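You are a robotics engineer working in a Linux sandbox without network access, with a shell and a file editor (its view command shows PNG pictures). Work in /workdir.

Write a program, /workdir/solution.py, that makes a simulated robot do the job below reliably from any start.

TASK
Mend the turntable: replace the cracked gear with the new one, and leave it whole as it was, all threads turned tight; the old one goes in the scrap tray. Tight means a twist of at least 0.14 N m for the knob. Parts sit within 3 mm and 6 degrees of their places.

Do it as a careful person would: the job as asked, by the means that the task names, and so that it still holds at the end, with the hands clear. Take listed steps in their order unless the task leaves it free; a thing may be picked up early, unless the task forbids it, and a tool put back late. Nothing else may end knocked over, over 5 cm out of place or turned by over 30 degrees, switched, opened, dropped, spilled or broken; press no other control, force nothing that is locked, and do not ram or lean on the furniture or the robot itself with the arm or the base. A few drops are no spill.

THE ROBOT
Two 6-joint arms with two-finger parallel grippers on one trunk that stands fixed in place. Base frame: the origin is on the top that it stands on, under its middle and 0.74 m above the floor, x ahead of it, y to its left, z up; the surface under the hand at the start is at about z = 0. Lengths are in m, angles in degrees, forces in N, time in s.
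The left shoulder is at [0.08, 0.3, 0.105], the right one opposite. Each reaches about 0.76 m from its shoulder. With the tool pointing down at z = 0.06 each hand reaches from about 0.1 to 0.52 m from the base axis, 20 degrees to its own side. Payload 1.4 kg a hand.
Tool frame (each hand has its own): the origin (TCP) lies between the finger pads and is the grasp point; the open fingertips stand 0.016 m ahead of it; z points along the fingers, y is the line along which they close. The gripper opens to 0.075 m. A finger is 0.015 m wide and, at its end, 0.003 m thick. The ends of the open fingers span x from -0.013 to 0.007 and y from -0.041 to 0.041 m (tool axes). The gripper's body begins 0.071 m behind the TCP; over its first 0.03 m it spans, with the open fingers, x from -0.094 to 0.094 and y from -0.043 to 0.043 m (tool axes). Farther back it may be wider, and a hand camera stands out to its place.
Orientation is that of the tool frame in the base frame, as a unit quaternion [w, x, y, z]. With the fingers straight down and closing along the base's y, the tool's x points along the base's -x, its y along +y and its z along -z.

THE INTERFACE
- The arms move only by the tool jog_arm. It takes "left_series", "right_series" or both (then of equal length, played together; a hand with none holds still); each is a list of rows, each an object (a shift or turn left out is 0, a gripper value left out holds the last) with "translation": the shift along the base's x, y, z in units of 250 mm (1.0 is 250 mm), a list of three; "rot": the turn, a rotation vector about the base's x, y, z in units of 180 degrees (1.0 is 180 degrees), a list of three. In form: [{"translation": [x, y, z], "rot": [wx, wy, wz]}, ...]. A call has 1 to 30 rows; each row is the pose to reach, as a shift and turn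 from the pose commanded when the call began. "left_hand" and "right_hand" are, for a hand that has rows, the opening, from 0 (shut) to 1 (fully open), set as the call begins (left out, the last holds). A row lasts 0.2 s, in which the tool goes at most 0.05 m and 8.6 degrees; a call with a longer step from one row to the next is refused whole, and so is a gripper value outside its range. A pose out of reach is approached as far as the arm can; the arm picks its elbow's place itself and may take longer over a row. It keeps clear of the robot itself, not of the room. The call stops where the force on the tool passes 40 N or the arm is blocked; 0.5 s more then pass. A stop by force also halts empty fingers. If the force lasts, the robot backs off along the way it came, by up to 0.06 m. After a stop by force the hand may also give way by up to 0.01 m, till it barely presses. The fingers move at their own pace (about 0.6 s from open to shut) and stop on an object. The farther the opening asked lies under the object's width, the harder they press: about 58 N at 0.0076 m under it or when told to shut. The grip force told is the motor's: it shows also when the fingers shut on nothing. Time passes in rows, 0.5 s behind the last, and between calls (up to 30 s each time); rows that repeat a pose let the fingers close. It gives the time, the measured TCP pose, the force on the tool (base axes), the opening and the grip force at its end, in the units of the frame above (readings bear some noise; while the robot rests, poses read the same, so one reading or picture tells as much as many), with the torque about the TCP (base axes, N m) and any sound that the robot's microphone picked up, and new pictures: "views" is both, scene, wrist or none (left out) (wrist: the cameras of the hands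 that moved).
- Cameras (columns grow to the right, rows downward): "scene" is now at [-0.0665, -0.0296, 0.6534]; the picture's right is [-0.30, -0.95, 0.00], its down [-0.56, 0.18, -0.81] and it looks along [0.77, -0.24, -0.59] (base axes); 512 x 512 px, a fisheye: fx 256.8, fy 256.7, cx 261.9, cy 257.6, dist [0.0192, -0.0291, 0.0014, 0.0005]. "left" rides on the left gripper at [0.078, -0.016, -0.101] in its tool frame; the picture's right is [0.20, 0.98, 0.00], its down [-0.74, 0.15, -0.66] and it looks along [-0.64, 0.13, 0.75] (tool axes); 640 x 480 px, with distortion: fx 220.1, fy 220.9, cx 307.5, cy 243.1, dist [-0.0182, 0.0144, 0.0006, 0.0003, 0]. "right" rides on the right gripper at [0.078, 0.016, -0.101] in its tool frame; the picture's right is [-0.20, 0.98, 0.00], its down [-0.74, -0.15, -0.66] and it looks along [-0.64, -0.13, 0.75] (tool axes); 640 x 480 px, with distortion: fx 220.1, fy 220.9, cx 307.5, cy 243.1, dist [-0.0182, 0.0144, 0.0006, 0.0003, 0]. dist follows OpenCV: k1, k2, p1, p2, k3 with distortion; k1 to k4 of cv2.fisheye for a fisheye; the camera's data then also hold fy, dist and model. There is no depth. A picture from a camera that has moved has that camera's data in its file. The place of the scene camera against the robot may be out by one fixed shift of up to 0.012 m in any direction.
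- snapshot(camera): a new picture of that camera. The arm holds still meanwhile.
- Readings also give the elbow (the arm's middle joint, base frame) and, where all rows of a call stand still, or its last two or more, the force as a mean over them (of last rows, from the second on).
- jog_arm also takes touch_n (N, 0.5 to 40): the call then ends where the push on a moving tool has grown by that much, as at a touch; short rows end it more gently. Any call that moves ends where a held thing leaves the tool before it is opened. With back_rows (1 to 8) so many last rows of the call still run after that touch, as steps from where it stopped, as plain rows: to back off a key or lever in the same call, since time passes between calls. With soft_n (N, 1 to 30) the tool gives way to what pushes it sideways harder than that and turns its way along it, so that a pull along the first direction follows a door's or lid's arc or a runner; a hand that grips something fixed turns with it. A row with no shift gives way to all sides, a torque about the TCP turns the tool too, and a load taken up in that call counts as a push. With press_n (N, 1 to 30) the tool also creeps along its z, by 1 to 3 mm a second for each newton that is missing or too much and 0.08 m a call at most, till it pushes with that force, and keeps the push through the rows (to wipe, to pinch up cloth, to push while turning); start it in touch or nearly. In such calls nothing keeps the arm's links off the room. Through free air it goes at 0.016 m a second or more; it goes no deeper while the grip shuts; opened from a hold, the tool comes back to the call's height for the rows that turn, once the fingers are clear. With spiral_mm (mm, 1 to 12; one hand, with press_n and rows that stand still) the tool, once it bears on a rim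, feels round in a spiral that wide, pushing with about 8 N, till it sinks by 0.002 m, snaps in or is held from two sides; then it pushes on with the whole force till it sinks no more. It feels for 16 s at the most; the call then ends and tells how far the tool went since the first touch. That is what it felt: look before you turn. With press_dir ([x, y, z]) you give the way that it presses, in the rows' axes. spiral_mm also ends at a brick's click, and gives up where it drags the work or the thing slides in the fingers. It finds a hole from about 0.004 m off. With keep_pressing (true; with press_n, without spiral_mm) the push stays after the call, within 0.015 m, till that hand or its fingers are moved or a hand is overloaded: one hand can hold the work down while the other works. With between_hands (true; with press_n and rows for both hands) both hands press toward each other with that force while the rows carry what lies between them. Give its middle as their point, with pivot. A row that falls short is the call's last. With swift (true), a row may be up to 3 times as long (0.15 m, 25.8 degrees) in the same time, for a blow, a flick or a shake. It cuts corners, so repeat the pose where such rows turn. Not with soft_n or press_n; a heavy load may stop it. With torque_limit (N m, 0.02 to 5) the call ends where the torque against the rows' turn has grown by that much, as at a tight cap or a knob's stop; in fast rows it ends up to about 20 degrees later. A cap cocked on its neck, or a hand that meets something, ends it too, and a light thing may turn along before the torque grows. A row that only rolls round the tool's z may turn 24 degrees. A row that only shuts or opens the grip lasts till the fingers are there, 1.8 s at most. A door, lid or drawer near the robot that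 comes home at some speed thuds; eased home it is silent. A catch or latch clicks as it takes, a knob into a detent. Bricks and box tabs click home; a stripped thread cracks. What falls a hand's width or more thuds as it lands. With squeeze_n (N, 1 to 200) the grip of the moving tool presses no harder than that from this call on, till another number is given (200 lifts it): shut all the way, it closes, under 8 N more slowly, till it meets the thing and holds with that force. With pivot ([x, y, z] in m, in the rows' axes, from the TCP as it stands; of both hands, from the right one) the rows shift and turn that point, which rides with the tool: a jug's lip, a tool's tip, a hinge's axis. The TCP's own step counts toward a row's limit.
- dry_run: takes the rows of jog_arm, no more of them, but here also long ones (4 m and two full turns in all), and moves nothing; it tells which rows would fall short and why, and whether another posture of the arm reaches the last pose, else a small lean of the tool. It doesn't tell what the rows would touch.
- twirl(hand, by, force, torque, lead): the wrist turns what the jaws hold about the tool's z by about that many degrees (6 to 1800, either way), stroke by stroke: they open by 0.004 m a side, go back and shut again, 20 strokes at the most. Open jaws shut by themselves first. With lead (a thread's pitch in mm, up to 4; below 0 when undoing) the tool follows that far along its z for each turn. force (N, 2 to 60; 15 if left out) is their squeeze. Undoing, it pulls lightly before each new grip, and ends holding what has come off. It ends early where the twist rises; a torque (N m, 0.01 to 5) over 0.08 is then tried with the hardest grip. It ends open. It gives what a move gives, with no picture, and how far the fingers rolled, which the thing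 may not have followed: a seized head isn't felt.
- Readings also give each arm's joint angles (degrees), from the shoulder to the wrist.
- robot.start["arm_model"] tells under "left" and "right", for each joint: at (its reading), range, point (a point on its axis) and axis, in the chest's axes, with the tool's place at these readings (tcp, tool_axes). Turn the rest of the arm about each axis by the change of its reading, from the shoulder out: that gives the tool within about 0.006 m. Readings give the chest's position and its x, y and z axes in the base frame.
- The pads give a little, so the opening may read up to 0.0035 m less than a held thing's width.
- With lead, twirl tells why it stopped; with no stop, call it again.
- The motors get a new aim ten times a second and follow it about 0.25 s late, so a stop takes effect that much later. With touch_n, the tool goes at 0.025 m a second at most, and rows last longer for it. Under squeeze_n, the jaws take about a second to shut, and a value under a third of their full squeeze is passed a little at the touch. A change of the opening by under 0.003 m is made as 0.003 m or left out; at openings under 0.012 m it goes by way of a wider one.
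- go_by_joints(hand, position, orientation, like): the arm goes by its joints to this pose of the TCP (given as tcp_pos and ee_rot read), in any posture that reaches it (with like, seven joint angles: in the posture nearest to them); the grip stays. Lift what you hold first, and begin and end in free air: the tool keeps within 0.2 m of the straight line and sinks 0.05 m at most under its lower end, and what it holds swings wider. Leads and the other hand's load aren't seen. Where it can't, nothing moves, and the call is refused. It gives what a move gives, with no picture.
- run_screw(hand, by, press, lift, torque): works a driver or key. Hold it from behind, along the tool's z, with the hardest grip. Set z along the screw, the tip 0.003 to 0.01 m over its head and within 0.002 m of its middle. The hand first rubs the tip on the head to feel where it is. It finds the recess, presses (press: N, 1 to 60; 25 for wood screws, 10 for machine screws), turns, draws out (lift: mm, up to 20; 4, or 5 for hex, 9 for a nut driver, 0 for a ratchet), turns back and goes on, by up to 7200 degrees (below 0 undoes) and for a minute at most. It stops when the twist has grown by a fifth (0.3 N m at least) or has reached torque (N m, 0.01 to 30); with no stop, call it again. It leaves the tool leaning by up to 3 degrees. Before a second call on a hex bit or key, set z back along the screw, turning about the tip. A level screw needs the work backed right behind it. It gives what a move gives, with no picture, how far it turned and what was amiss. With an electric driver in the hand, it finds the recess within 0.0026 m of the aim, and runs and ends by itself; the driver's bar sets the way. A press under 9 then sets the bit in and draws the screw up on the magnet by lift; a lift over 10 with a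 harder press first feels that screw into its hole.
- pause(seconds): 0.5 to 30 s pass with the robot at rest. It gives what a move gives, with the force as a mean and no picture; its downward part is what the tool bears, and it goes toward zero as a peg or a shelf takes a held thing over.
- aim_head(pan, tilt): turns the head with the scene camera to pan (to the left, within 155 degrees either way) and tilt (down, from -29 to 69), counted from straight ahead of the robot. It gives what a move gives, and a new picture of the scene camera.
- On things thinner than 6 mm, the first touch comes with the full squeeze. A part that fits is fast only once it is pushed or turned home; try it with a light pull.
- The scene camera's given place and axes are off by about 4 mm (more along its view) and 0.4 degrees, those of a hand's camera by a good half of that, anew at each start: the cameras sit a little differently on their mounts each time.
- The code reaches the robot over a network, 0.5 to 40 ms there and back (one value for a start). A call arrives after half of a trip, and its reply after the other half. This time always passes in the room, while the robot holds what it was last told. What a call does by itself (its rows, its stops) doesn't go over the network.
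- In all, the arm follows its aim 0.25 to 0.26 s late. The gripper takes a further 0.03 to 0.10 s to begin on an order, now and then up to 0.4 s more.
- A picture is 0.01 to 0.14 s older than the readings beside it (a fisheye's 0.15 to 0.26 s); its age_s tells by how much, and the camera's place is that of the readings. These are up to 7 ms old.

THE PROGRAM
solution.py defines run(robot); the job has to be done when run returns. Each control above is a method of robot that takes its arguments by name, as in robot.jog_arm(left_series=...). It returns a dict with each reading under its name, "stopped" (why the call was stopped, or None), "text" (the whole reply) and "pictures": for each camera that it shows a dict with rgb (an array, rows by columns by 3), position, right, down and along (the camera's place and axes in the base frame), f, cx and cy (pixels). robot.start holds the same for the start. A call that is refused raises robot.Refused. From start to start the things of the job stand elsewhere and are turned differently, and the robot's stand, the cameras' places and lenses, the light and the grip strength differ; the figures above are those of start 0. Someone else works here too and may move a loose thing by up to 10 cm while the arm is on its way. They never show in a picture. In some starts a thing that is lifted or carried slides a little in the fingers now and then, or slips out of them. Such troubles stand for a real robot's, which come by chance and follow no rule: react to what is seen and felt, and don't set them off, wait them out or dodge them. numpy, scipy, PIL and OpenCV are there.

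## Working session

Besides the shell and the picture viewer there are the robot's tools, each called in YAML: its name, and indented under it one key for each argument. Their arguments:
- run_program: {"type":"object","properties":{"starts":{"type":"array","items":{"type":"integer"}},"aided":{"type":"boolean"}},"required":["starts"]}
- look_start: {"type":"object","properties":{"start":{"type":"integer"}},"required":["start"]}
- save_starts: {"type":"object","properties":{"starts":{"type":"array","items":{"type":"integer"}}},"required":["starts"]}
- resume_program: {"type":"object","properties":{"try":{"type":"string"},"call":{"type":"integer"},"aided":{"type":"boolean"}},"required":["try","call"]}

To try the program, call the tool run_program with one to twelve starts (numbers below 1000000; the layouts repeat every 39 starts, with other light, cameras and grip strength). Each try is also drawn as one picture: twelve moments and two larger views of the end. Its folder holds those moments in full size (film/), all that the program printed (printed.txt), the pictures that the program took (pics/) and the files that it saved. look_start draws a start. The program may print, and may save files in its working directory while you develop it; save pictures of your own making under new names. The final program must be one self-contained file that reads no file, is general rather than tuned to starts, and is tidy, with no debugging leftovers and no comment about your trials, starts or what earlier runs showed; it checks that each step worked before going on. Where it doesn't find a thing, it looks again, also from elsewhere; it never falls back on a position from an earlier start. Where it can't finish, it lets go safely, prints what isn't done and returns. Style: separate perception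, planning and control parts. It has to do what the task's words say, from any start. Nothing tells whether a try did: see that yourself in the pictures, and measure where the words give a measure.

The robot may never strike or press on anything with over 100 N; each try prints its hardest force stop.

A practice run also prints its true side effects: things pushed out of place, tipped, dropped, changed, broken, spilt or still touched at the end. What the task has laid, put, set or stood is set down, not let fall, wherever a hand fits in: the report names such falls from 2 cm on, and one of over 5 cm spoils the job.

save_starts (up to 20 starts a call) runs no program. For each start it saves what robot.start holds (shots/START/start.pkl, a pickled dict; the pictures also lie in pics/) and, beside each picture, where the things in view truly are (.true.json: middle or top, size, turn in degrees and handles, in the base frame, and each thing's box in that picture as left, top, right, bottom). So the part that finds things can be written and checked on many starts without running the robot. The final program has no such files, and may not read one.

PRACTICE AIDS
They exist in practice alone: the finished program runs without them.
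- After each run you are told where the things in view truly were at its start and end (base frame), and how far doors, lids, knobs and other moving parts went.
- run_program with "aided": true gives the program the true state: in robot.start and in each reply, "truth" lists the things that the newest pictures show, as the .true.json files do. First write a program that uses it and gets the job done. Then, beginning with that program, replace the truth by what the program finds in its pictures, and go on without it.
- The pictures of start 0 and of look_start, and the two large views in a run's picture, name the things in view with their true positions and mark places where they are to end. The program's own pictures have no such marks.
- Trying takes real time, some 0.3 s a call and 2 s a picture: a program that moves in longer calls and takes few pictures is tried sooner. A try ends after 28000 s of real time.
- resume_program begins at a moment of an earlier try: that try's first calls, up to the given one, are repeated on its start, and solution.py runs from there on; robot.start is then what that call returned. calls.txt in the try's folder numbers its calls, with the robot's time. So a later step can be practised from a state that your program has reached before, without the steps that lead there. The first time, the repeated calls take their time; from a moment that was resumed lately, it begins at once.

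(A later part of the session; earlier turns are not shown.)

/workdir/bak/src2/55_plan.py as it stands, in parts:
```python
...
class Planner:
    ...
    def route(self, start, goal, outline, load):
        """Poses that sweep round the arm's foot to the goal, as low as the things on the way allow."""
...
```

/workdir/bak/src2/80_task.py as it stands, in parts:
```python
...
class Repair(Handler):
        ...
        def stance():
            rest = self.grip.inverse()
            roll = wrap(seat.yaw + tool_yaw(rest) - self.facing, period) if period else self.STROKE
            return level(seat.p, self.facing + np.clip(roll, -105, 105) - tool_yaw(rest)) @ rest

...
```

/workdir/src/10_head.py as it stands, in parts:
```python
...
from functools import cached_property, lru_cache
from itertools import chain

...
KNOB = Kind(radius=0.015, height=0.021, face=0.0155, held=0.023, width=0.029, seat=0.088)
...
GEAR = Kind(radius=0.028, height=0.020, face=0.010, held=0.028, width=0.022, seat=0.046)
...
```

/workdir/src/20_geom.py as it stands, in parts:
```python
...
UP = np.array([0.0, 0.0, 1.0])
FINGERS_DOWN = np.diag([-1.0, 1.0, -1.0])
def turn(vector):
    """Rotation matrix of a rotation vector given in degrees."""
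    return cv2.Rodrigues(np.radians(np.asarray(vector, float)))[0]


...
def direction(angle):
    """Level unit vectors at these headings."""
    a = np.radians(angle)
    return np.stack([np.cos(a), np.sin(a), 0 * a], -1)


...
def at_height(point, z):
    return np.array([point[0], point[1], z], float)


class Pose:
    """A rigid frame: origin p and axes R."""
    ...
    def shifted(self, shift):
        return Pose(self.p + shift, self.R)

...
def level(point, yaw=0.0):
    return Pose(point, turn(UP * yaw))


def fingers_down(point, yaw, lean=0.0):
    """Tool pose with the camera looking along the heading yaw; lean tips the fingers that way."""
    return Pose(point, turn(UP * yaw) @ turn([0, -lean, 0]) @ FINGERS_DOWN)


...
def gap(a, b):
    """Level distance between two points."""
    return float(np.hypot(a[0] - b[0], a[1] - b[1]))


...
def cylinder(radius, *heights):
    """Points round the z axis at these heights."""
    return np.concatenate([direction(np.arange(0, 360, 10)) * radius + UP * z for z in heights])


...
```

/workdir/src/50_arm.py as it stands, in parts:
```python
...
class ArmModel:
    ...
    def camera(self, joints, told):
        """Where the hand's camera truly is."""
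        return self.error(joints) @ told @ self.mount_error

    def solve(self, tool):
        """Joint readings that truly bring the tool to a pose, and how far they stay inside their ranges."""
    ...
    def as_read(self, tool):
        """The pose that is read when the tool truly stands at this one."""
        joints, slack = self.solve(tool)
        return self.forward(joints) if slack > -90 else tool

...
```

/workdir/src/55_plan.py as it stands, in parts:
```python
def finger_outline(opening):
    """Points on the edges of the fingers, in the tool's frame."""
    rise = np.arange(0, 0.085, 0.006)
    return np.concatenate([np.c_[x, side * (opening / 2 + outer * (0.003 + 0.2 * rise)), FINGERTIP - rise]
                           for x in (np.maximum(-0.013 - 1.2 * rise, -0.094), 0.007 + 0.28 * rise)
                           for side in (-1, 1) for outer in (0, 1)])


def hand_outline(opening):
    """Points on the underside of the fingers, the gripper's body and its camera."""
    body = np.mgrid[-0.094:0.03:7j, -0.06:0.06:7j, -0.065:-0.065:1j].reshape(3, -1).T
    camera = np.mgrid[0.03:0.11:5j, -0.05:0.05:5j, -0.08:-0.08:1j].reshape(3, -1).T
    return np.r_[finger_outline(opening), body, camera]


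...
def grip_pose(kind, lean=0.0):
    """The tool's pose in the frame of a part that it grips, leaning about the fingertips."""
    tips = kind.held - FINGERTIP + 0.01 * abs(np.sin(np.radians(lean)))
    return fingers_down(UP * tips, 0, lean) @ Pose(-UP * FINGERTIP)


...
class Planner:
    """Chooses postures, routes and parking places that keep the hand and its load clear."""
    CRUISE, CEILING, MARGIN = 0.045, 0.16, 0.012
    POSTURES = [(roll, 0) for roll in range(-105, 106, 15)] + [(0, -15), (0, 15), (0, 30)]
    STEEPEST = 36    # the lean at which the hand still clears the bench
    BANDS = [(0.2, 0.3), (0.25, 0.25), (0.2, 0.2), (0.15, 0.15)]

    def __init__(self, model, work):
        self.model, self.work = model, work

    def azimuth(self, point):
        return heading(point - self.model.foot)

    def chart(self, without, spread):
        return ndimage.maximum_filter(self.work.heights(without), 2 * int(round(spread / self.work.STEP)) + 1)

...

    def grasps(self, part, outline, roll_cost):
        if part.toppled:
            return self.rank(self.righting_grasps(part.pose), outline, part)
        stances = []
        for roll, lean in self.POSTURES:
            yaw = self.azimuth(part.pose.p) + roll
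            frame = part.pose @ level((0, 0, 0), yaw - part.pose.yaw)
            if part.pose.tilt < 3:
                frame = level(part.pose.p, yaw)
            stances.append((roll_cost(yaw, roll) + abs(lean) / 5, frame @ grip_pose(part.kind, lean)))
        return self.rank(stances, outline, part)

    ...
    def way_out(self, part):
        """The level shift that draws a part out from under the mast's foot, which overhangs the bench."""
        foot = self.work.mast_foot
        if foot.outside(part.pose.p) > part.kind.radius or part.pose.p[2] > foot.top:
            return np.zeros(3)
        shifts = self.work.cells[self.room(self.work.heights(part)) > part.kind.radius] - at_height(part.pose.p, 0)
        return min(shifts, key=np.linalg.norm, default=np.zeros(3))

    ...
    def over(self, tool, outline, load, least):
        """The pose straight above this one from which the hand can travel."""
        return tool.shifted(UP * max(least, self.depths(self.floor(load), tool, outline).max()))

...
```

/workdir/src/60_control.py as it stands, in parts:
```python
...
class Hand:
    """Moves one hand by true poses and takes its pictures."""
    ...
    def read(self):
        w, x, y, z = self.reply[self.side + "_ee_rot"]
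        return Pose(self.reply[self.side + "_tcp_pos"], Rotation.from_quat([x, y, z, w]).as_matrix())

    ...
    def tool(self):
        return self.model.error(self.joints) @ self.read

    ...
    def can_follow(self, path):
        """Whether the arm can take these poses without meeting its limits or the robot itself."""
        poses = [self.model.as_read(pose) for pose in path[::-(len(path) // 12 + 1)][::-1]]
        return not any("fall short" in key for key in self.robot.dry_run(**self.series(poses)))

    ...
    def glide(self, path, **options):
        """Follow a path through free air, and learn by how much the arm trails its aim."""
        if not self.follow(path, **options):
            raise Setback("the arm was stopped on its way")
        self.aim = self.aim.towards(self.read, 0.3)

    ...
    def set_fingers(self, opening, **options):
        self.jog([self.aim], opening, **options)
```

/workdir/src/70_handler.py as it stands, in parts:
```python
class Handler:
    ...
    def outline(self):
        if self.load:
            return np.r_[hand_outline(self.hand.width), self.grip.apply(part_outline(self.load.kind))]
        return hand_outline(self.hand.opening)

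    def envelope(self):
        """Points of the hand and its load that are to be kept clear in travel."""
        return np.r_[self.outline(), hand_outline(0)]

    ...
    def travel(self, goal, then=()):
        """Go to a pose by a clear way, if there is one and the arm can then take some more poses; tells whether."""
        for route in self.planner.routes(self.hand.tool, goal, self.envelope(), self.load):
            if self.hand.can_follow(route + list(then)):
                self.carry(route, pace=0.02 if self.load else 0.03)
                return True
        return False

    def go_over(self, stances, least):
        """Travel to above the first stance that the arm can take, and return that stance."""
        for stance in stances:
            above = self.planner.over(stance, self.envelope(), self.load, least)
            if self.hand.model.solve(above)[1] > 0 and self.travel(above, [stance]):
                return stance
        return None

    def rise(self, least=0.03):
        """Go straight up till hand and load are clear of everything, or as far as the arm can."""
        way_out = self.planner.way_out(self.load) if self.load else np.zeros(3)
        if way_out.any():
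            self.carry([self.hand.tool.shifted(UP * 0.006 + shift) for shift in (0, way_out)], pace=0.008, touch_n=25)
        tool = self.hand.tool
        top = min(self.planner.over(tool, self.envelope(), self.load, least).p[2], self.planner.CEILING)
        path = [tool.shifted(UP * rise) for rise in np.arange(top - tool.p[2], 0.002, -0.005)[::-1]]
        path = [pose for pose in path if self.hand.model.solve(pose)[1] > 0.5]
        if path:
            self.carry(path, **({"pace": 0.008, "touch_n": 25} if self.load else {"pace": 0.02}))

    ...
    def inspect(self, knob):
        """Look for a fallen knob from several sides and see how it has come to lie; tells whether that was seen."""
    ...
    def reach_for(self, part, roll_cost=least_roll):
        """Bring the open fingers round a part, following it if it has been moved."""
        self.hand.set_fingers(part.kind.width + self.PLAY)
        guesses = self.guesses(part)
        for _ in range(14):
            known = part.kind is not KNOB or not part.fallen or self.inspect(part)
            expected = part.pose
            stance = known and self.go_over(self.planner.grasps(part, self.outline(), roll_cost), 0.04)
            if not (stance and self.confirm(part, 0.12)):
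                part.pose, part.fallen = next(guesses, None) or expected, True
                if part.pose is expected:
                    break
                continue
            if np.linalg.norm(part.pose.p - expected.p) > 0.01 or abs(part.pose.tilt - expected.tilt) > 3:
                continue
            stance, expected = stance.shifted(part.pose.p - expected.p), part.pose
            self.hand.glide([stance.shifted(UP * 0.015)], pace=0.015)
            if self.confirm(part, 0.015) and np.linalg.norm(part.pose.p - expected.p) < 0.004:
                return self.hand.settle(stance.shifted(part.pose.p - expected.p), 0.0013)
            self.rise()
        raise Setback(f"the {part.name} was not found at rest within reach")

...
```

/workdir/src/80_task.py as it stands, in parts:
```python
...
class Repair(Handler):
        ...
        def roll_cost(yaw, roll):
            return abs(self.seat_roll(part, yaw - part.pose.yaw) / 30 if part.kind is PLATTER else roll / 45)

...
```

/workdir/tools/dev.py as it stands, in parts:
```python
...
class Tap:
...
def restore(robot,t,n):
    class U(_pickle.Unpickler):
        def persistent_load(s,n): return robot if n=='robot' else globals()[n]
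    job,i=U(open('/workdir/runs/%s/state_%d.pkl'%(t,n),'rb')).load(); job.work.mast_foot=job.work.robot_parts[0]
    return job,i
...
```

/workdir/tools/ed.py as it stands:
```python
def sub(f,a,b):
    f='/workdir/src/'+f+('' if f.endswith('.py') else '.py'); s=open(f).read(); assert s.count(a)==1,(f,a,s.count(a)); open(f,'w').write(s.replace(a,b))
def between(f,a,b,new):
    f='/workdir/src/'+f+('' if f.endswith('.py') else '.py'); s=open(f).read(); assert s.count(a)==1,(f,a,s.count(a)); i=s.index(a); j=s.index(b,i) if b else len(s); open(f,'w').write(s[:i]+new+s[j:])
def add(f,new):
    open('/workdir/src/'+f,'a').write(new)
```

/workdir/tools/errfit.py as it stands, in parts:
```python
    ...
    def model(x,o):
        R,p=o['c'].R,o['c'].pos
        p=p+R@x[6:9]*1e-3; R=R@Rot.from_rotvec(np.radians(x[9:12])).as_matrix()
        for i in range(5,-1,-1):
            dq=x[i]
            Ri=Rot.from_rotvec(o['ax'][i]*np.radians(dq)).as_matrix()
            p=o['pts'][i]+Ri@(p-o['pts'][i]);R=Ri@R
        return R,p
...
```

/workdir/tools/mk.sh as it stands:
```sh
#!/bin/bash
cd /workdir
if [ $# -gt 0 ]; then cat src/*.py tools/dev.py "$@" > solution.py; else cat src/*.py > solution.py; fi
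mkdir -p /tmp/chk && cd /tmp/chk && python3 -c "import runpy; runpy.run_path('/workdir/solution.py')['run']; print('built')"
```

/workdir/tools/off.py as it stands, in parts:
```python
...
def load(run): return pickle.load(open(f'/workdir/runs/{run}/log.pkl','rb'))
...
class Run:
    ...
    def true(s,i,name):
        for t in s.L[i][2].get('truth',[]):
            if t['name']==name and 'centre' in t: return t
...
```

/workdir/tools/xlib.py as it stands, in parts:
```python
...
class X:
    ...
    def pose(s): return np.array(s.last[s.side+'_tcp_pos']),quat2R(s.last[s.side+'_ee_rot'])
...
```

View /workdir/runs/039_start149/film.png

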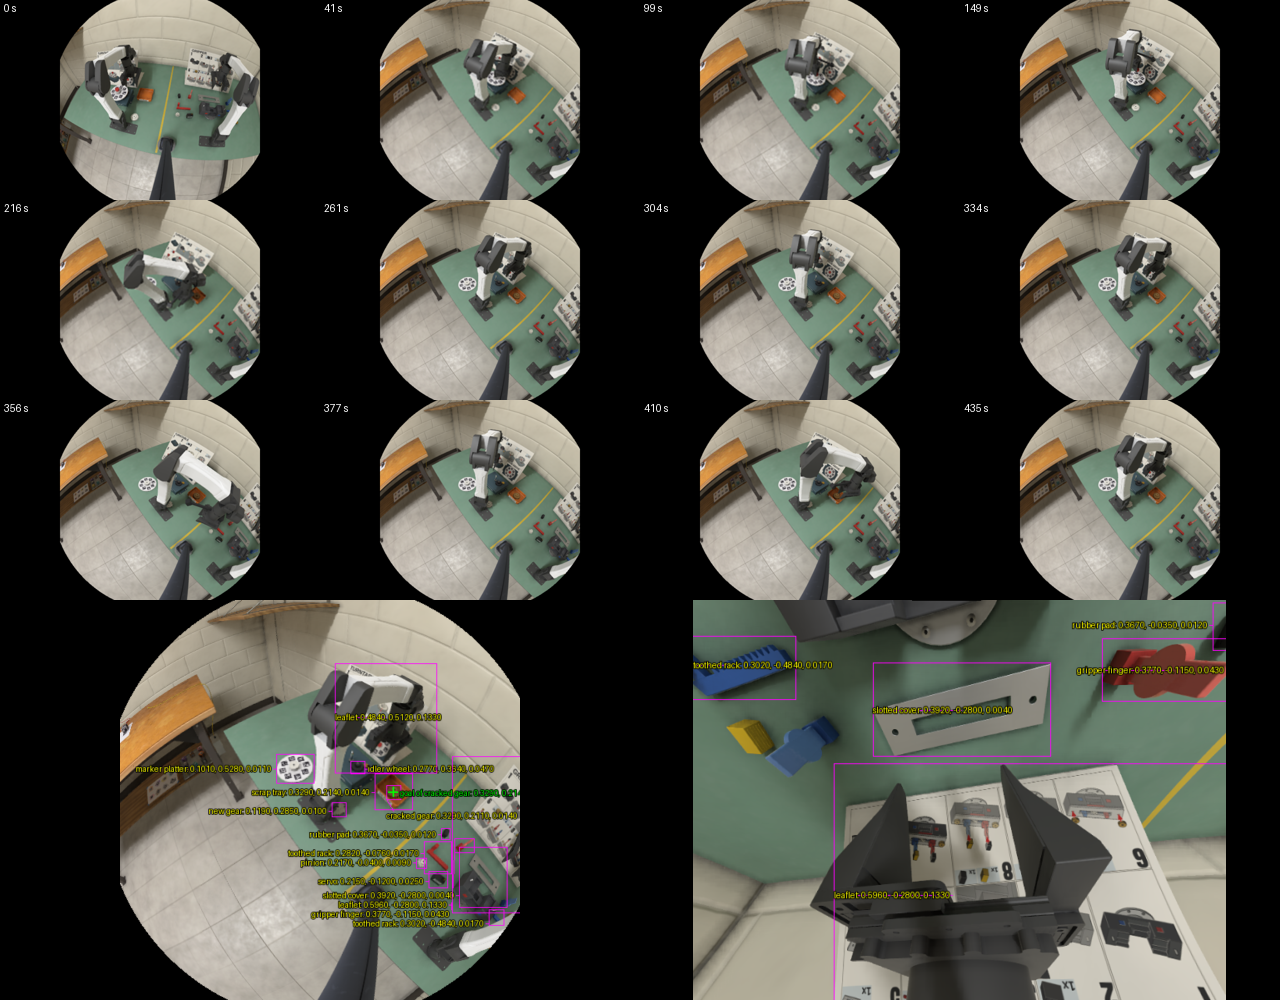

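```bash
cd /workdir && sed -n 167,376p runs/039_start149/dev.txt | grep -v 'would fall short' | cut -c1-170; python3 - <<'E'
exec(open('/workdir/tools/off.py').read())
R=Run('039_start149'); print(R.m.foot, R.m.limits.T, R.m.points, R.m.home)
last=None
for i,l in enumerate(R.L):
    t=R.true(i,'new gear') if isinstance(l[2],dict) else None
    if t and t['centre']!=last: print(i,l[0],t['centre'],t['yaw']); last=t['centre']
for i in (165,170,176): print(R.L[i][2]['text'])
E
```

```text
>> STEP fit the new gear 163 207s
>> CHECKPOINT 163 6
  #164 207.6s series=1 hand=0.507 [334.5 209.5 71.5 | -38.5 -1.2 3.1] F [2.4, -1.4, -1.1] Mz 0.05 w 38.4 0.0
  #190 dry_run every row is in reach
  #191 212.6s series=8 [144.7 237.7 66.7 | -1.3 -2.4 1.6] F [0.8, -2.7, 1.5] Mz -0.06 w 38.4 0.0
> measure new gear True [112.1 276.2 1.6 | 8.0 -0.1 -0.4] ([0.119, 0.285, 0.01], -5.0, 0)
  #285 dry_run every row is in reach
  #286 225.4s series=9 [307.7 310.4 138.9 | -2.6 -1.3 3.1] F [-3.8, -1.6, -4.0] Mz 0.08 w 38.4 0.0
  #289 dry_run every row is in reach
  #290 227.6s series=7 [266.8 166.6 138.3 | -37.8 -0.4 2.6] F [2.5, -2.1, 0.5] Mz 0.04 w 38.4 0.0
  #293 dry_run every row is in reach
  #294 230.9s series=12 [252.8 451.0 139.6 | 31.9 -0.6 3.4] F [-4.3, -2.3, -2.6] Mz 0.02 w 38.4 0.0
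  #372 dry_run every row is in reach
  #373 240.9s series=6 [132.4 534.9 139.0 | 66.2 -0.3 3.5] F [-2.4, -4.0, -1.1] Mz -0.08 w 38.4 0.0
  #376 dry_run every row is in reach
  #377 246.2s series=22 [154.0 73.7 138.0 | -73.0 -0.3 2.3] F [2.5, -5.2, 2.0] Mz 0.05 w 38.4 0.1
>> SETBACK 379 the new gear was not found at rest within reach
  #380 247.3s series=1 hand=0.725 [153.7 73.8 138.0 | -73.0 -0.3 2.3] F [1.2, -4.9, 2.8] Mz 0.04 w 54.4 0.0
  #381 248.3s series=2 [154.3 72.4 147.6 | -73.0 -0.8 2.4] F [-0.9, 3.8, -2.8] Mz 0.03 w 54.4 0.1
>> STEP fit the new gear 381 248s
[0.06   0.3001 0.    ] [[-148.  -88.    2.  -88.    2. -118.]
 [ 173.  118.  175.   88.  178.  118.]] [[0.06   0.3001 0.0641]
 [0.08   0.3    0.105 ]
 [0.0986 0.2998 0.3684]
 [0.3508 0.2983 0.3702]
 [0.3909 0.2981 0.2965]
 [0.3516 0.298  0.2609]] [ 0.34  4.04 99.32 76.22 89.47  0.84]
0 start [0.141, 0.238, 0.01] 2.0
191 jog_arm [0.119, 0.285, 0.01] -5.0
left hand would fall short: row 7, 8, 9, 10 (row 7: the arm would meet the robot's body; short by 0.008 m and 0.0 degrees; no clear posture reaches the last pose from here; it does with the tool turned by [21.0, 21.0, 1.0] degrees about the base axes)
left hand would fall short: row 8, 9, 10 (row 8: the arm would meet the robot's body; short by 0.023 m and 3.0 degrees; no clear posture reaches the last pose from here; it does with the tool turned by [-15.0, 26.0, 0.0] degrees about the base axes)
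left hand would fall short: row 10, 11 (row 10: the arm would meet the robot's body; short by 0.021 m and 0.0 degrees; no clear posture reaches the last pose from here; it does with the tool turned by [15.0, 26.0, 1.0] degrees about the base axes)
```

```bash
cd /workdir && echo "039_start149 163" > resume.txt && cat > tools/x7.py <<'E'
def run(robot):
    robot=Tap(robot)
    job,first=restore(robot,*robot.resumed); h=job.hand
    h.set_fingers(0.038)
    h.glide([h.tool.shifted(UP*0.06), fingers_down(at_height(job.work.foot+direction(-15)*0.2,0.13),-15)])
    for reach in (0.05,0.06,0.07,0.08,0.09,0.10):
        for lean in (-15,-26,-36):
            row=''
            for roll in (0,30,60,90):
              for side in (0,1):
                p=job.work.foot+direction(-15)*reach
                if side==0: t=level(p,-15+roll)@grip_pose(GEAR,lean)
                else: t=level(p+UP*0.012,-15)@Pose(R=turn([0,-lean,0]))@level((0,0,0),roll)@Pose(UP*0.016,FINGERS_DOWN)
                if side and not roll: row+=' '; continue
                ok=h.model.solve(t)[1]>0
                row+='j' if not ok else ('Y' if h.can_follow([t.shifted(UP*0.04+direction(-15)*0.03),t]) else '.')
              row+=' '
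            print(reach,lean,row)
E
tools/mk.sh tools/x7.py
```

```text
built
```

resume_program:
  try: "039_start149"
  call: 163
  aided: true

```text
start 149: the program ran to its end; ended at 213 s after 128 calls; force stops 0; side effects: none; picture: runs/040_start149/film.png
truly, at the start (base frame, m): new gear middle [0.141, 0.238, 0.01], turned 2.0 degrees; marker platter middle [0.277, 0.4, 0.077], turned -90.0 degrees; knob middle [0.277, 0.4, 0.098], turned -90.0 degrees; scrap tray top [0.329, 0.214, 0.004], turned -88.0 degrees; slotted cover middle [0.392, -0.28, 0.004], turned -88.0 degrees; scrap tray middle [0.329, 0.214, 0.014], turned -88.0 degrees; leaflet middle [0.596, -0.28, 0.133], turned -90.0 degrees; gripper finger middle [0.377, -0.115, 0.043], turned -100.0 degrees; toothed rack middle [0.302, -0.484, 0.017], turned 95.0 degrees; servo middle [0.215, -0.12, 0.025], turned -78.0 degrees; leaflet middle [0.484, 0.512, 0.133], turned -90.0 degrees; rubber pad middle [0.367, -0.035, 0.012], turned -75.0 degrees; toothed rack middle [0.282, -0.076, 0.017], turned -85.0 degrees; pinion middle [0.217, -0.04, 0.009], turned 0.0 degrees
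truly, at the end (base frame, m): idler wheel middle [0.277, 0.364, 0.047], turned -90.0 degrees; new gear middle [0.141, 0.238, 0.01], turned 2.0 degrees; marker platter middle [0.101, 0.528, 0.011], turned -18.0 degrees; cracked gear middle [0.329, 0.211, 0.014], turned 180.0 degrees; scrap tray top [0.329, 0.214, 0.004], turned -88.0 degrees; slotted cover middle [0.392, -0.28, 0.004], turned -88.0 degrees; scrap tray middle [0.329, 0.214, 0.014], turned -88.0 degrees; leaflet middle [0.596, -0.28, 0.133], turned -90.0 degrees; gripper finger middle [0.377, -0.115, 0.043], turned -100.0 degrees; toothed rack middle [0.302, -0.484, 0.017], turned 95.0 degrees; servo middle [0.215, -0.12, 0.025], turned -78.0 degrees; rubber pad middle [0.367, -0.035, 0.012], turned -75.0 degrees; toothed rack middle [0.282, -0.076, 0.017], turned -85.0 degrees; pinion middle [0.217, -0.04, 0.009], turned 0.0 degrees; leaflet middle [0.484, 0.512, 0.133], turned -90.0 degrees
0.05 -15 .  .. .. .. 
0.05 -26 .  .Y .. .. 
0.05 -36 .  .Y .. .. 
0.06 -15 .  .. .. .. 
0.06 -26 .  .Y .. .. 
0.06 -36 .  .Y YY .. 
0.07 -15 .  .Y .. .. 
0.07 -26 .  .Y YY .. 
0.07 -36 .  .Y YY .Y 
0.08 -15 .  .Y .Y .. 
0.08 -26 .  .Y YY .Y 
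0.08 -36 .  YY YY .Y 
0.09 -15 .  .Y YY .. 
0.09 -26 .  YY YY .Y 
0.09 -36 Y  YY YY .Y 
0.1 -15 .  YY YY .Y 
0.1 -26 .  YY YY .Y 
0.1 -36 Y  YY YY YY
```

```bash
cd /workdir && python3 - <<'E'
exec(open('tools/ed.py').read())
sub('55_plan','''    POSTURES = [(roll, 0) for roll in range(-105, 106, 15)] + [(0, -15), (0, 15), (0, 30)]
    STEEPEST = 36    # the lean at which the hand still clears the bench
''','''    STEEPEST = 36    # the lean at which the hand still clears the bench
    POSTURES = [(roll, 0) for roll in range(-105, 106, 15)] + [(0, -15), (0, 15), (0, 30)]
    POSTURES += product((-60, -45, 45, 60), (-25, -STEEPEST))    # these reach in close to the arm's own foot
''')
sub('10_head','from itertools import chain','from itertools import chain, product')
E
echo "039_start149 381" > resume.txt; tools/mk.sh tools/x6.py
```

```text
built
```

resume_program:
  try: "039_start149"
  call: 381
  aided: true

```text
start 149: the program ran to its end; ended at 519 s after 1509 calls; force stops 0; side effects: none; picture: runs/041_start149/film.png
truly, at the start (base frame, m): new gear middle [0.141, 0.238, 0.01], turned 2.0 degrees; marker platter middle [0.277, 0.4, 0.077], turned -90.0 degrees; knob middle [0.277, 0.4, 0.098], turned -90.0 degrees; scrap tray top [0.329, 0.214, 0.004], turned -88.0 degrees; slotted cover middle [0.392, -0.28, 0.004], turned -88.0 degrees; scrap tray middle [0.329, 0.214, 0.014], turned -88.0 degrees; leaflet middle [0.596, -0.28, 0.133], turned -90.0 degrees; gripper finger middle [0.377, -0.115, 0.043], turned -100.0 degrees; toothed rack middle [0.302, -0.484, 0.017], turned 95.0 degrees; servo middle [0.215, -0.12, 0.025], turned -78.0 degrees; leaflet middle [0.484, 0.512, 0.133], turned -90.0 degrees; rubber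 pad middle [0.367, -0.035, 0.012], turned -75.0 degrees; toothed rack middle [0.282, -0.076, 0.017], turned -85.0 degrees; pinion middle [0.217, -0.04, 0.009], turned 0.0 degrees
truly, at the end (base frame, m): idler wheel middle [0.277, 0.364, 0.047], turned -90.0 degrees; new gear middle [0.119, 0.285, 0.01], turned -5.0 degrees; marker platter middle [0.101, 0.528, 0.011], turned -18.0 degrees; cracked gear middle [0.329, 0.211, 0.014], turned 180.0 degrees; scrap tray top [0.329, 0.214, 0.004], turned -88.0 degrees; slotted cover middle [0.392, -0.28, 0.004], turned -88.0 degrees; scrap tray middle [0.329, 0.214, 0.014], turned -88.0 degrees; leaflet middle [0.596, -0.28, 0.133], turned -90.0 degrees; gripper finger middle [0.377, -0.115, 0.043], turned -100.0 degrees; toothed rack middle [0.302, -0.484, 0.017], turned 95.0 degrees; leaflet middle [0.484, 0.512, 0.133], turned -90.0 degrees; servo middle [0.215, -0.12, 0.025], turned -78.0 degrees; rubber pad middle [0.367, -0.035, 0.012], turned -75.0 degrees; toothed rack middle [0.282, -0.076, 0.017], turned -85.0 degrees; pinion middle [0.217, -0.04, 0.009], turned 0.0 degrees
Trouble at 'fit the new gear': the new gear was not found at rest within reach.
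Trouble at 'fit the new gear': the new gear was not found at rest within reach.
Trouble at 'fit the new gear': the new gear was not found at rest within reach.
Trouble at 'fit the new gear': the new gear was not found at rest within reach.
Trouble at 'fit the new gear': the new gear was not found at rest within reach.
Trouble at 'fit the new gear': the new gear was not found at rest within reach.
left ['fit the new gear', 'fit the platter', 'screw the knob on tight', 'check the turntable']
```

```bash
cd /workdir && echo "039_start149 163" > resume.txt && cat > tools/x7.py <<'E'
def run(robot):
    robot=Tap(robot)
    job,first=restore(robot,*robot.resumed); h=job.hand
    h.set_fingers(0.038)
    h.glide([h.tool.shifted(UP*0.06), fingers_down(at_height(job.work.foot+direction(-15)*0.2,0.13),-15)])
    print('rolls -75..-30, 30..75 (15); heights 0 15 30 50')
    for reach in (0.05,0.056,0.062,0.07,0.08):
        for lean in (-26,-36,-42):
            row=''
            for roll in (-75,-60,-45,-30,30,45,60,75):
              for z in (0,0.015,0.03,0.05):
                p=job.work.foot+direction(-15)*reach+UP*z
                t=level(p,-15+roll)@grip_pose(GEAR,lean)
                ok=h.model.solve(t)[1]>0
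                row+='j' if not ok else ('Y' if h.can_follow([t.shifted(direction(-15)*0.03),t]) else '.')
              row+=' '
            print('%.3f'%reach,lean,row)
E
tools/mk.sh tools/x7.py
```

```text
built
```

resume_program:
  try: "039_start149"
  call: 163
  aided: true

```text
start 149: the program ran to its end; ended at 224 s after 482 calls; force stops 0; side effects: none; picture: runs/042_start149/film.png
truly, at the start (base frame, m): new gear middle [0.141, 0.238, 0.01], turned 2.0 degrees; marker platter middle [0.277, 0.4, 0.077], turned -90.0 degrees; knob middle [0.277, 0.4, 0.098], turned -90.0 degrees; scrap tray top [0.329, 0.214, 0.004], turned -88.0 degrees; slotted cover middle [0.392, -0.28, 0.004], turned -88.0 degrees; scrap tray middle [0.329, 0.214, 0.014], turned -88.0 degrees; leaflet middle [0.596, -0.28, 0.133], turned -90.0 degrees; gripper finger middle [0.377, -0.115, 0.043], turned -100.0 degrees; toothed rack middle [0.302, -0.484, 0.017], turned 95.0 degrees; servo middle [0.215, -0.12, 0.025], turned -78.0 degrees; leaflet middle [0.484, 0.512, 0.133], turned -90.0 degrees; rubber pad middle [0.367, -0.035, 0.012], turned -75.0 degrees; toothed rack middle [0.282, -0.076, 0.017], turned -85.0 degrees; pinion middle [0.217, -0.04, 0.009], turned 0.0 degrees
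truly, at the end (base frame, m): idler wheel middle [0.277, 0.364, 0.047], turned -90.0 degrees; new gear middle [0.141, 0.238, 0.01], turned 2.0 degrees; marker platter middle [0.101, 0.528, 0.011], turned -18.0 degrees; cracked gear middle [0.329, 0.211, 0.014], turned 180.0 degrees; scrap tray top [0.329, 0.214, 0.004], turned -88.0 degrees; slotted cover middle [0.392, -0.28, 0.004], turned -88.0 degrees; scrap tray middle [0.329, 0.214, 0.014], turned -88.0 degrees; leaflet middle [0.596, -0.28, 0.133], turned -90.0 degrees; gripper finger middle [0.377, -0.115, 0.043], turned -100.0 degrees; toothed rack middle [0.302, -0.484, 0.017], turned 95.0 degrees; servo middle [0.215, -0.12, 0.025], turned -78.0 degrees; rubber pad middle [0.367, -0.035, 0.012], turned -75.0 degrees; toothed rack middle [0.282, -0.076, 0.017], turned -85.0 degrees; pinion middle [0.217, -0.04, 0.009], turned 0.0 degrees; leaflet middle [0.484, 0.512, 0.133], turned -90.0 degrees
rolls -75..-30, 30..75 (15); heights 0 15 30 50
0.050 -26 .... .... .... .... .... .... .... .... 
0.050 -36 .... .... .... .... .... .... .... .... 
0.050 -42 .... .... .... .... .... .... .... .... 
0.056 -26 .... .... .... .... .... .... .... .... 
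0.056 -36 .... .... .... .... .... .... .... .... 
0.056 -42 .... .... .... .... .... .... Y... .... 
0.062 -26 .... .... .... .... .... .YY. Y... .... 
0.062 -36 .... .... .... .... ..YY YYY. Y... .... 
0.062 -42 .... .... .... .... .YYY YYY. Y... .... 
0.070 -26 .... .... ...Y .... ..YY YYY. YY.. .... 
0.070 -36 .... ..YY ...Y ...Y .YYY YYYY YYY. Y... 
0.070 -42 .... ..YY ...Y .YYY YYYY YYYY YYY. Y... 
0.080 -26 Y..Y .YYY ..YY ...Y .YYY YYYY YYY. .... 
0.080 -36 YYYY .YYY .YYY .YYY YYYY YYYY YYYY YY.. 
0.080 -42 YYYY YYYY YYYY YYYY YYYY YYYY YYYY YYY.
```

```bash
cd /workdir && python3 - <<'E'
exec(open('tools/ed.py').read())
sub('55_plan','''    def chart(self, without, spread):''','''    def outward(self, point):
        """The level shift from a point close to the arm's foot to where the hand has room to rise."""
        return direction(self.azimuth(point)) * max(0.09 - gap(point, self.model.foot), 0)

    def chart(self, without, spread):''')
sub('55_plan','''            stances.append((roll_cost(yaw, roll) + abs(lean) / 5, frame @ grip_pose(part.kind, lean)))
''','''            frame = frame.shifted(self.outward(frame.p) / 6)    # the closing fingers draw the part after them
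            stances.append((roll_cost(yaw, roll) + abs(lean) / 5, frame @ grip_pose(part.kind, lean)))
''')
sub('55_plan','''        """The level shift that draws a part out from under the mast's foot, which overhangs the bench."""''','''        """The level shift that draws a part away from the arm's foot, or out from under that of the mast."""''')
sub('55_plan','''part.pose.p[2] > foot.top:
            return np.zeros(3)''','''part.pose.p[2] > foot.top:
            return self.outward(part.pose.p)''')
sub('70_handler','''            above = self.planner.over(stance, self.envelope(), self.load, least)''','''            above = self.planner.over(stance.shifted(self.planner.outward(stance.p)), self.envelope(), self.load, least)''')
E
echo "039_start149 381" > resume.txt; python3 tools/lint.py; tools/mk.sh tools/x6.py
```

```text
undefined set() set()
unused [] []
long [] lines 1599
built
```

resume_program:
  try: "039_start149"
  call: 381
  aided: true

```text
start 149: the program ran to its end; ended at 353 s after 594 calls; force stops 1, the hardest at 40 N; side effects: none; picture: runs/043_start149/film.png
truly, at the start (base frame, m): new gear middle [0.141, 0.238, 0.01], turned 2.0 degrees; marker platter middle [0.277, 0.4, 0.077], turned -90.0 degrees; knob middle [0.277, 0.4, 0.098], turned -90.0 degrees; scrap tray top [0.329, 0.214, 0.004], turned -88.0 degrees; slotted cover middle [0.392, -0.28, 0.004], turned -88.0 degrees; scrap tray middle [0.329, 0.214, 0.014], turned -88.0 degrees; leaflet middle [0.596, -0.28, 0.133], turned -90.0 degrees; gripper finger middle [0.377, -0.115, 0.043], turned -100.0 degrees; toothed rack middle [0.302, -0.484, 0.017], turned 95.0 degrees; servo middle [0.215, -0.12, 0.025], turned -78.0 degrees; leaflet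 middle [0.484, 0.512, 0.133], turned -90.0 degrees; rubber pad middle [0.367, -0.035, 0.012], turned -75.0 degrees; toothed rack middle [0.282, -0.076, 0.017], turned -85.0 degrees; pinion middle [0.217, -0.04, 0.009], turned 0.0 degrees
truly, at the end (base frame, m): new gear middle [0.119, 0.285, 0.01], turned -5.0 degrees; marker platter middle [0.101, 0.528, 0.011], turned -18.0 degrees; knob middle [0.28, 0.567, 0.011], turned -3.0 degrees; cracked gear middle [0.329, 0.211, 0.014], turned 180.0 degrees; scrap tray top [0.329, 0.214, 0.004], turned -88.0 degrees; slotted cover middle [0.392, -0.28, 0.004], turned -88.0 degrees; leaflet middle [0.596, -0.28, 0.133], turned -90.0 degrees; scrap tray middle [0.329, 0.214, 0.014], turned -88.0 degrees; gripper finger middle [0.377, -0.115, 0.043], turned -100.0 degrees; toothed rack middle [0.302, -0.484, 0.017], turned 95.0 degrees; servo middle [0.215, -0.12, 0.025], turned -78.0 degrees; rubber pad middle [0.367, -0.035, 0.012], turned -75.0 degrees; toothed rack middle [0.282, -0.076, 0.017], turned -85.0 degrees; pinion middle [0.217, -0.04, 0.009], turned 0.0 degrees; leaflet middle [0.497, 0.506, 0.133], turned -86.0 degrees
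Trouble at 'fit the new gear': the arm was stopped on its way.
Trouble at 'fit the new gear': the arm was stopped on its way.
Trouble at 'fit the new gear': the arm was stopped on its way.
Trouble at 'fit the new gear': the hand was stopped as it came down.
Trouble at 'fit the new gear': the arm was stopped on its way.
Trouble at 'fit the new gear': the arm was stopped on its way.
left ['fit the new gear', 'fit the platter', 'screw the knob on tight', 'check the turntable']
```

```bash
cd /workdir && grep -v 'dry_run.*would fall short' runs/043_start149/dev.txt | cut -c1-260 | head -64
```

```text
>> STEP fit the new gear 381 248s
>> CHECKPOINT 381 6
  #382 249.2s series=1 hand=0.507 [155.3 72.9 147.4 | -72.8 -0.4 2.3] F [-3.4, 4.1, -3.5] Mz 0.04 w 38.4 0.1
  #450 dry_run every row is in reach
  #451 263.9s series=25 [148.3 303.8 66.5 | 49.6 23.8 1.2] F [4.0, 1.1, 0.3] Mz 0.06 w 38.4 0.0
> measure new gear True [111.9 276.9 2.6 | -6.0 2.0 0.5] ([0.119, 0.285, 0.01], -5.0, 0)
  #571 dry_run every row is in reach
  #572 278.1s series=4 [145.0 287.2 74.8 | 32.7 33.8 1.3] F [-3.5, -1.6, -1.3] Mz -0.04 w 38.4 0.0
> measure new gear True [111.5 275.9 3.0 | -6.0 2.0 -0.1] ([0.119, 0.285, 0.01], -5.0, 0)
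  #574 279.6s series=4 [128.0 286.6 59.1 | 32.6 35.2 0.6] F [0.6, -1.9, 0.8] Mz 0.05 w 38.4 0.0 left hand out of reach, approached as far as the arm can: row 3 (row 3: the arm would meet the robot's body; short by 0.013 m and 0.0 degrees)
>> SETBACK 574 the arm was stopped on its way
  #575 280.6s series=1 hand=0.725 [128.0 286.8 57.5 | 32.5 35.5 0.5] F [3.0, 0.5, -0.4] Mz 0.03 w 54.4 0.0
  #576 281.3s series=2 [128.0 286.7 57.5 | 32.6 35.5 0.6] F [0.2, -0.3, 0.1] Mz 0.01 w 54.4 0.0 left hand out of reach, approached as far as the arm can: row 1 (row 1: the arm would meet the robot's body; short by 0.016 m and 0.0 degrees) stops so far: 1 stopp
>> STEP fit the new gear 576 281s
>> CHECKPOINT 576 6
  #577 282.2s series=1 hand=0.507 [128.0 286.7 57.5 | 32.5 35.5 0.7] F [1.1, 0.1, -0.3] Mz 0.03 w 38.4 0.1 stops so far: 1
  #630 dry_run every row is in reach
  #631 289.0s series=3 [144.5 278.9 69.6 | 30.9 23.6 0.3] F [-0.6, 1.7, -1.3] Mz -0.05 w 38.4 0.1 stops so far: 1
> measure new gear True [111.9 275.8 3.8 | -6.1 0.3 -0.7] ([0.119, 0.285, 0.01], -5.0, 0)
  #633 290.3s series=4 [138.0 279.9 65.3 | 31.8 24.0 1.0] F [3.3, 0.1, 1.2] Mz 0.01 w 38.4 0.0 left hand out of reach, approached as far as the arm can: row 2 (row 2: the arm would meet the robot's body; short by 0.014 m and 0.0 degrees) stops so far: 1
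>> SETBACK 633 the arm was stopped on its way
  #634 291.2s series=1 hand=0.725 [138.1 280.1 65.2 | 31.8 24.0 1.0] F [1.7, -1.4, -0.4] Mz 0.09 w 54.4 0.0 stops so far: 1
  #635 292.0s series=2 [138.5 280.0 65.4 | 31.6 23.9 1.0] F [-0.3, 0.1, -1.6] Mz 0.04 w 54.4 0.1 left hand out of reach, approached as far as the arm can: row 1 (row 1: the arm would meet the robot's body; short by 0.008 m and 0.0 degrees) stops so far: 1
>> STEP fit the new gear 635 292s
>> CHECKPOINT 635 6
  #636 293.0s series=1 hand=0.507 [138.4 280.5 65.4 | 31.9 23.8 0.9] F [0.6, -0.8, -2.3] Mz 0.04 w 38.4 0.1 stops so far: 1
  #692 dry_run every row is in reach
  #693 301.8s series=13 [146.5 280.1 69.2 | 32.0 22.6 0.8] F [4.5, 0.6, 0.8] Mz 0.06 w 38.4 0.1 stops so far: 1
> measure new gear True [111.5 275.9 3.8 | -6.0 1.0 -1.1] ([0.119, 0.285, 0.01], -5.0, 0)
  #695 302.9s series=4 [140.5 281.4 67.3 | 32.1 23.2 1.2] F [4.5, -0.5, 0.2] Mz 0.11 w 38.4 0.0 left hand out of reach, approached as far as the arm can: row 1 (row 1: the arm would meet the robot's body; short by 0.006 m and 0.0 degrees) stops so far: 1
>> SETBACK 695 the arm was stopped on its way
  #696 303.9s series=1 hand=0.725 [140.0 281.3 67.2 | 31.9 23.2 1.2] F [3.0, 0.6, 0.0] Mz 0.09 w 54.4 0.1 stops so far: 1
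  #697 304.6s series=2 [140.1 281.5 67.3 | 32.0 23.1 1.2] F [1.3, -0.4, -1.4] Mz 0.08 w 54.4 0.0 left hand out of reach, approached as far as the arm can: row 1 (row 1: the arm would meet the robot's body; short by 0.009 m and 0.0 degrees) stops so far: 1
>> STEP fit the new gear 697 305s
>> CHECKPOINT 697 6
  #698 305.6s series=1 hand=0.507 [140.1 281.4 67.5 | 31.9 22.9 1.2] F [3.2, 0.2, 0.0] Mz 0.05 w 38.4 0.1 stops so far: 1
  #779 dry_run every row is in reach
  #780 317.0s series=15 [148.1 280.3 77.6 | 16.2 34.4 0.6] F [3.9, -0.5, -0.7] Mz 0.05 w 38.4 0.1 stops so far: 1
> measure new gear True [111.2 276.9 3.5 | -5.9 2.1 0.6] ([0.119, 0.285, 0.01], -5.0, 0)
  #782 318.7s series=4 [123.9 287.9 48.3 | 16.0 35.2 0.7] F [-0.5, -0.8, 2.8] Mz 0.09 w 38.4 0.2 stops so far: 1
> measure new gear True [111.7 276.9 0.4 | -6.0 -0.7 -1.3] ([0.119, 0.285, 0.01], -5.0, 0)
  #784 319.6s series=6 [121.9 288.1 46.9 | 16.4 36.4 1.2] F [3.2, -2.9, 20.1] Mz -0.36 w 38.1 0.0 left hand out of reach, approached as far as the arm can: row 1 (row 1: the arm would meet the robot's body; short by 0.003 m and 0.0 degrees) stops so far: 1
>> SETBACK 784 the hand was stopped as it came down
  #785 320.4s series=1 hand=0.721 [124.8 283.3 49.2 | 14.9 36.4 -1.4] F [7.0, -2.1, 8.9] Mz -0.52 w 53.7 0.0 stops so far: 2, the hardest at 40 N stopped in row 1: the force on the tool passed its limit at 40 N (the readings are from after the stop); the comma
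  #786 321.1s series=3 [125.1 283.1 49.4 | 14.8 36.3 -1.5] F [1.3, -1.2, 1.4] Mz -0.21 w 53.9 0.1 left hand out of reach, approached as far as the arm can: row 1 (row 1: the arm would meet the robot's body; short by 0.005 m and 0.0 degrees) stops so far: 3, th
>> STEP fit the new gear 786 321s
>> CHECKPOINT 786 6
  #787 322.0s series=1 hand=0.507 [125.1 283.1 49.4 | 14.8 36.3 -1.5] F [0.5, 0.1, 0.0] Mz -0.02 w 37.9 0.1 stops so far: 3, the hardest at 40 N
  #909 dry_run every row is in reach
  #910 337.2s series=12 [142.6 281.5 79.0 | 33.0 35.7 0.6] F [3.7, -0.6, -0.9] Mz 0.08 w 37.9 0.0 stops so far: 3, the hardest at 40 N
> measure new gear True [112.0 276.3 3.6 | -5.8 2.0 -0.1] ([0.119, 0.285, 0.01], -5.0, 0)
  #912 338.7s series=4 [126.9 286.8 55.4 | 32.9 35.5 0.5] F [0.3, -1.5, 2.7] Mz 0.08 w 37.9 0.1 left hand out of reach, approached as far as the arm can: row 3 (row 3: the arm would meet the robot's body; short by 0.01 m and 0.0 degrees) stops so far: 3, the h
>> SETBACK 912 the arm was stopped on its way
  #913 339.6s series=1 hand=0.719 [127.0 287.4 54.1 | 32.7 35.2 0.8] F [-4.2, -1.7, 0.6] Mz 0.03 w 53.9 0.2 stops so far: 3, the hardest at 40 N
  #914 340.4s series=3 [127.0 287.5 54.1 | 32.7 35.2 0.8] F [-3.1, -1.3, 0.9] Mz 0.06 w 53.9 0.2 left hand out of reach, approached as far as the arm can: row 1 (row 1: the arm would meet the robot's body; short by 0.012 m and 0.0 degrees) stops so far: 3, the
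>> STEP fit the new gear 914 340s
>> CHECKPOINT 914 6
  #915 341.4s series=1 hand=0.507 [127.1 287.5 54.0 | 32.6 35.1 0.6] F [1.5, -0.4, -0.7] Mz 0.06 w 37.9 0.0 stops so far: 3, the hardest at 40 N
  #969 dry_run every row is in reach
  #970 349.5s series=10 [147.3 280.5 68.2 | 32.3 22.4 0.6] F [3.2, -0.4, 0.3] Mz 0.09 w 37.9 0.1 stops so far: 3, the hardest at 40 N
> measure new gear True [111.9 276.1 3.7 | -5.9 0.9 -0.5] ([0.119, 0.285, 0.01], -5.0, 0)
  #972 350.8s series=4 [137.8 282.3 64.6 | 32.3 23.4 1.1] F [4.1, -0.3, -0.1] Mz 0.1 w 37.9 0.1 left hand out of reach, approached as far as the arm can: row 2 (row 2: the arm would meet the robot's body; short by 0.014 m and 0.0 degrees) stops so far: 3, the 
>> SETBACK 972 the arm was stopped on its way
  #973 351.7s series=1 hand=0.719 [137.6 282.3 64.3 | 32.1 23.4 1.2] F [0.1, -0.6, 1.7] Mz 0.09 w 53.9 0.1 stops so far: 3, the hardest at 40 N
```

```bash
cd /workdir && python3 - <<'E'
exec(open('/workdir/tools/off.py').read())
L=load('043_start149'); last=None
for i,l in enumerate(L):
    if l[0]=='jog_arm' or l[0]=='snapshot':
        t=[t for t in l[2].get('truth',[]) if t['name']=='leaflet' and t.get('centre',[0,0])[1]>0]
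        if t and t[0]['centre']!=last: last=t[0]['centre']; print(i+381,l[0],last,t[0]['yaw'],t[0].get('size'))
E
grep -E '^  #[0-9]+ [0-9]' runs/043_start149/dev.txt | cut -c1-110 | sed -n '1,3p'; grep -E '^  #4[0-5][0-9] dry' runs/043_start149/dev.txt | tail -4 | cut -c1-150
```

```text
451 jog_arm [0.484, 0.512, 0.133] -90.0 [0.42, 0.193, 0.265]
780 jog_arm [0.497, 0.506, 0.133] -86.0 [0.42, 0.193, 0.265]
  #382 249.2s series=1 hand=0.507 [155.3 72.9 147.4 | -72.8 -0.4 2.3] F [-3.4, 4.1, -3.5] Mz 0.04 w 38.4 0.1
  #451 263.9s series=25 [148.3 303.8 66.5 | 49.6 23.8 1.2] F [4.0, 1.1, 0.3] Mz 0.06 w 38.4 0.0
  #572 278.1s series=4 [145.0 287.2 74.8 | 32.7 33.8 1.3] F [-3.5, -1.6, -1.3] Mz -0.04 w 38.4 0.0
  #456 dry_run left hand would fall short: row 10, 11 (row 10: the arm would meet the robot's body; short by 0.012 m and 0.0 degrees; no clear posture
  #457 dry_run left hand would fall short: row 11, 12 (row 11: the arm would meet the robot's body; short by 0.016 m and 1.0 degrees; no clear posture
  #458 dry_run left hand would fall short: row 4, 5, 6, 7 (row 4: the arm would meet the robot's body; short by 0.002 m and 5.0 degrees; no clear post
  #459 dry_run left hand would fall short: row 10, 11 (row 10: the arm would meet the robot's body; short by 0.037 m and 3.0 degrees; no clear posture
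```

```bash
cd /workdir && python3 - <<'E'
exec(open('tools/ed.py').read())
sub('55_plan','(-25, -STEEPEST))    # these','(-15, -25))    # these')
sub('55_plan','max(0.09 - gap(point','max(0.1 - gap(point')
sub('55_plan','''    """Points on the underside of the fingers, the gripper's body and its camera."""''','''    """Points on the underside of the fingers, the gripper's body and its camera, and round the wrist."""''')
sub('55_plan','return np.r_[finger_outline(opening), body, camera]','return np.r_[finger_outline(opening), body, camera, cylinder(0.06, -0.17, -0.27)[::3]]')
sub('55_plan','''    def grasps(self, part, outline, roll_cost):
''','''    def grasps(self, part, outline, roll_cost, aside):
        """Stances round a part, set aside from it away from the arm's foot; the closing fingers draw it after them."""
''')
sub('55_plan','''            frame = frame.shifted(self.outward(frame.p) / 6)    # the closing fingers draw the part after them
            stances.append((roll_cost(yaw, roll) + abs(lean) / 5, frame @ grip_pose(part.kind, lean)))
''','''            tool = frame @ Pose([0, -aside * np.sign(roll), 0]) @ grip_pose(part.kind, lean)
            stances.append((roll_cost(yaw, roll) + abs(lean) / 5, tool))
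''')
sub('60_control','''        poses = [self.model.as_read(pose) for pose in path[::-(len(path) // 12 + 1)][::-1]]
''','''        poses = [self.model.as_read(pose) for pose in path]
''')
sub('70_handler','if self.hand.can_follow(route + list(then)):','if self.hand.can_follow(route[::-(len(route) // 12 + 1)][::-1] + list(then)):')
sub('70_handler','''self.travel(above, [stance]):
                return stance''','''self.travel(above, [stance.shifted(UP * 0.018), stance]):
                return stance''')
sub('70_handler','''        way_out = self.planner.way_out(self.load) if self.load else np.zeros(3)''','''        way_out = self.planner.way_out(self.load) if self.load else self.planner.outward(self.hand.tool.p)''')
sub('70_handler','''        self.hand.set_fingers(part.kind.width + self.PLAY)
        guesses = self.guesses(part)
        for _ in range(14):
            known = part.kind is not KNOB or not part.fallen or self.inspect(part)
            expected = part.pose
            stance = known and self.go_over(self.planner.grasps(part, self.outline(), roll_cost), 0.04)
''','''        guesses, opening = self.guesses(part), part.kind.width + self.PLAY
        for _ in range(14):
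            aside = min(np.linalg.norm(self.planner.outward(part.pose.p)), (Hand.FULL_OPENING - opening) / 2)
            self.hand.set_fingers(opening + 2 * aside)
            known = part.kind is not KNOB or not part.fallen or self.inspect(part)
            expected = part.pose
            stance = known and self.go_over(self.planner.grasps(part, self.outline(), roll_cost, aside), 0.04)
''')
E
echo "039_start149 381" > resume.txt; python3 tools/lint.py; tools/mk.sh tools/x6.py
```

```text
undefined set() set()
unused [] []
long [] lines 1601
built
```

resume_program:
  try: "039_start149"
  call: 381
  aided: true

```text
start 149: the program ran to its end; ended at 464 s after 196 calls; force stops 0; side effects: none; picture: runs/044_start149/film.png
truly, at the start (base frame, m): new gear middle [0.141, 0.238, 0.01], turned 2.0 degrees; marker platter middle [0.277, 0.4, 0.077], turned -90.0 degrees; knob middle [0.277, 0.4, 0.098], turned -90.0 degrees; scrap tray top [0.329, 0.214, 0.004], turned -88.0 degrees; slotted cover middle [0.392, -0.28, 0.004], turned -88.0 degrees; scrap tray middle [0.329, 0.214, 0.014], turned -88.0 degrees; leaflet middle [0.596, -0.28, 0.133], turned -90.0 degrees; gripper finger middle [0.377, -0.115, 0.043], turned -100.0 degrees; toothed rack middle [0.302, -0.484, 0.017], turned 95.0 degrees; servo middle [0.215, -0.12, 0.025], turned -78.0 degrees; leaflet middle [0.484, 0.512, 0.133], turned -90.0 degrees; rubber pad middle [0.367, -0.035, 0.012], turned -75.0 degrees; toothed rack middle [0.282, -0.076, 0.017], turned -85.0 degrees; pinion middle [0.217, -0.04, 0.009], turned 0.0 degrees
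truly, at the end (base frame, m): marker platter middle [0.277, 0.4, 0.077], turned -90.0 degrees; knob middle [0.277, 0.4, 0.098], turned 58.0 degrees; cracked gear middle [0.329, 0.211, 0.014], turned 180.0 degrees; scrap tray top [0.329, 0.214, 0.004], turned -88.0 degrees; slotted cover middle [0.392, -0.28, 0.004], turned -88.0 degrees; scrap tray middle [0.329, 0.214, 0.014], turned -88.0 degrees; leaflet middle [0.596, -0.28, 0.133], turned -90.0 degrees; gripper finger middle [0.377, -0.115, 0.043], turned -100.0 degrees; toothed rack middle [0.302, -0.484, 0.017], turned 95.0 degrees; leaflet middle [0.484, 0.512, 0.133], turned -90.0 degrees; servo middle [0.215, -0.12, 0.025], turned -78.0 degrees; rubber pad middle [0.367, -0.035, 0.012], turned -75.0 degrees; toothed rack middle [0.282, -0.076, 0.017], turned -85.0 degrees; pinion middle [0.217, -0.04, 0.009], turned 0.0 degrees
left []
```

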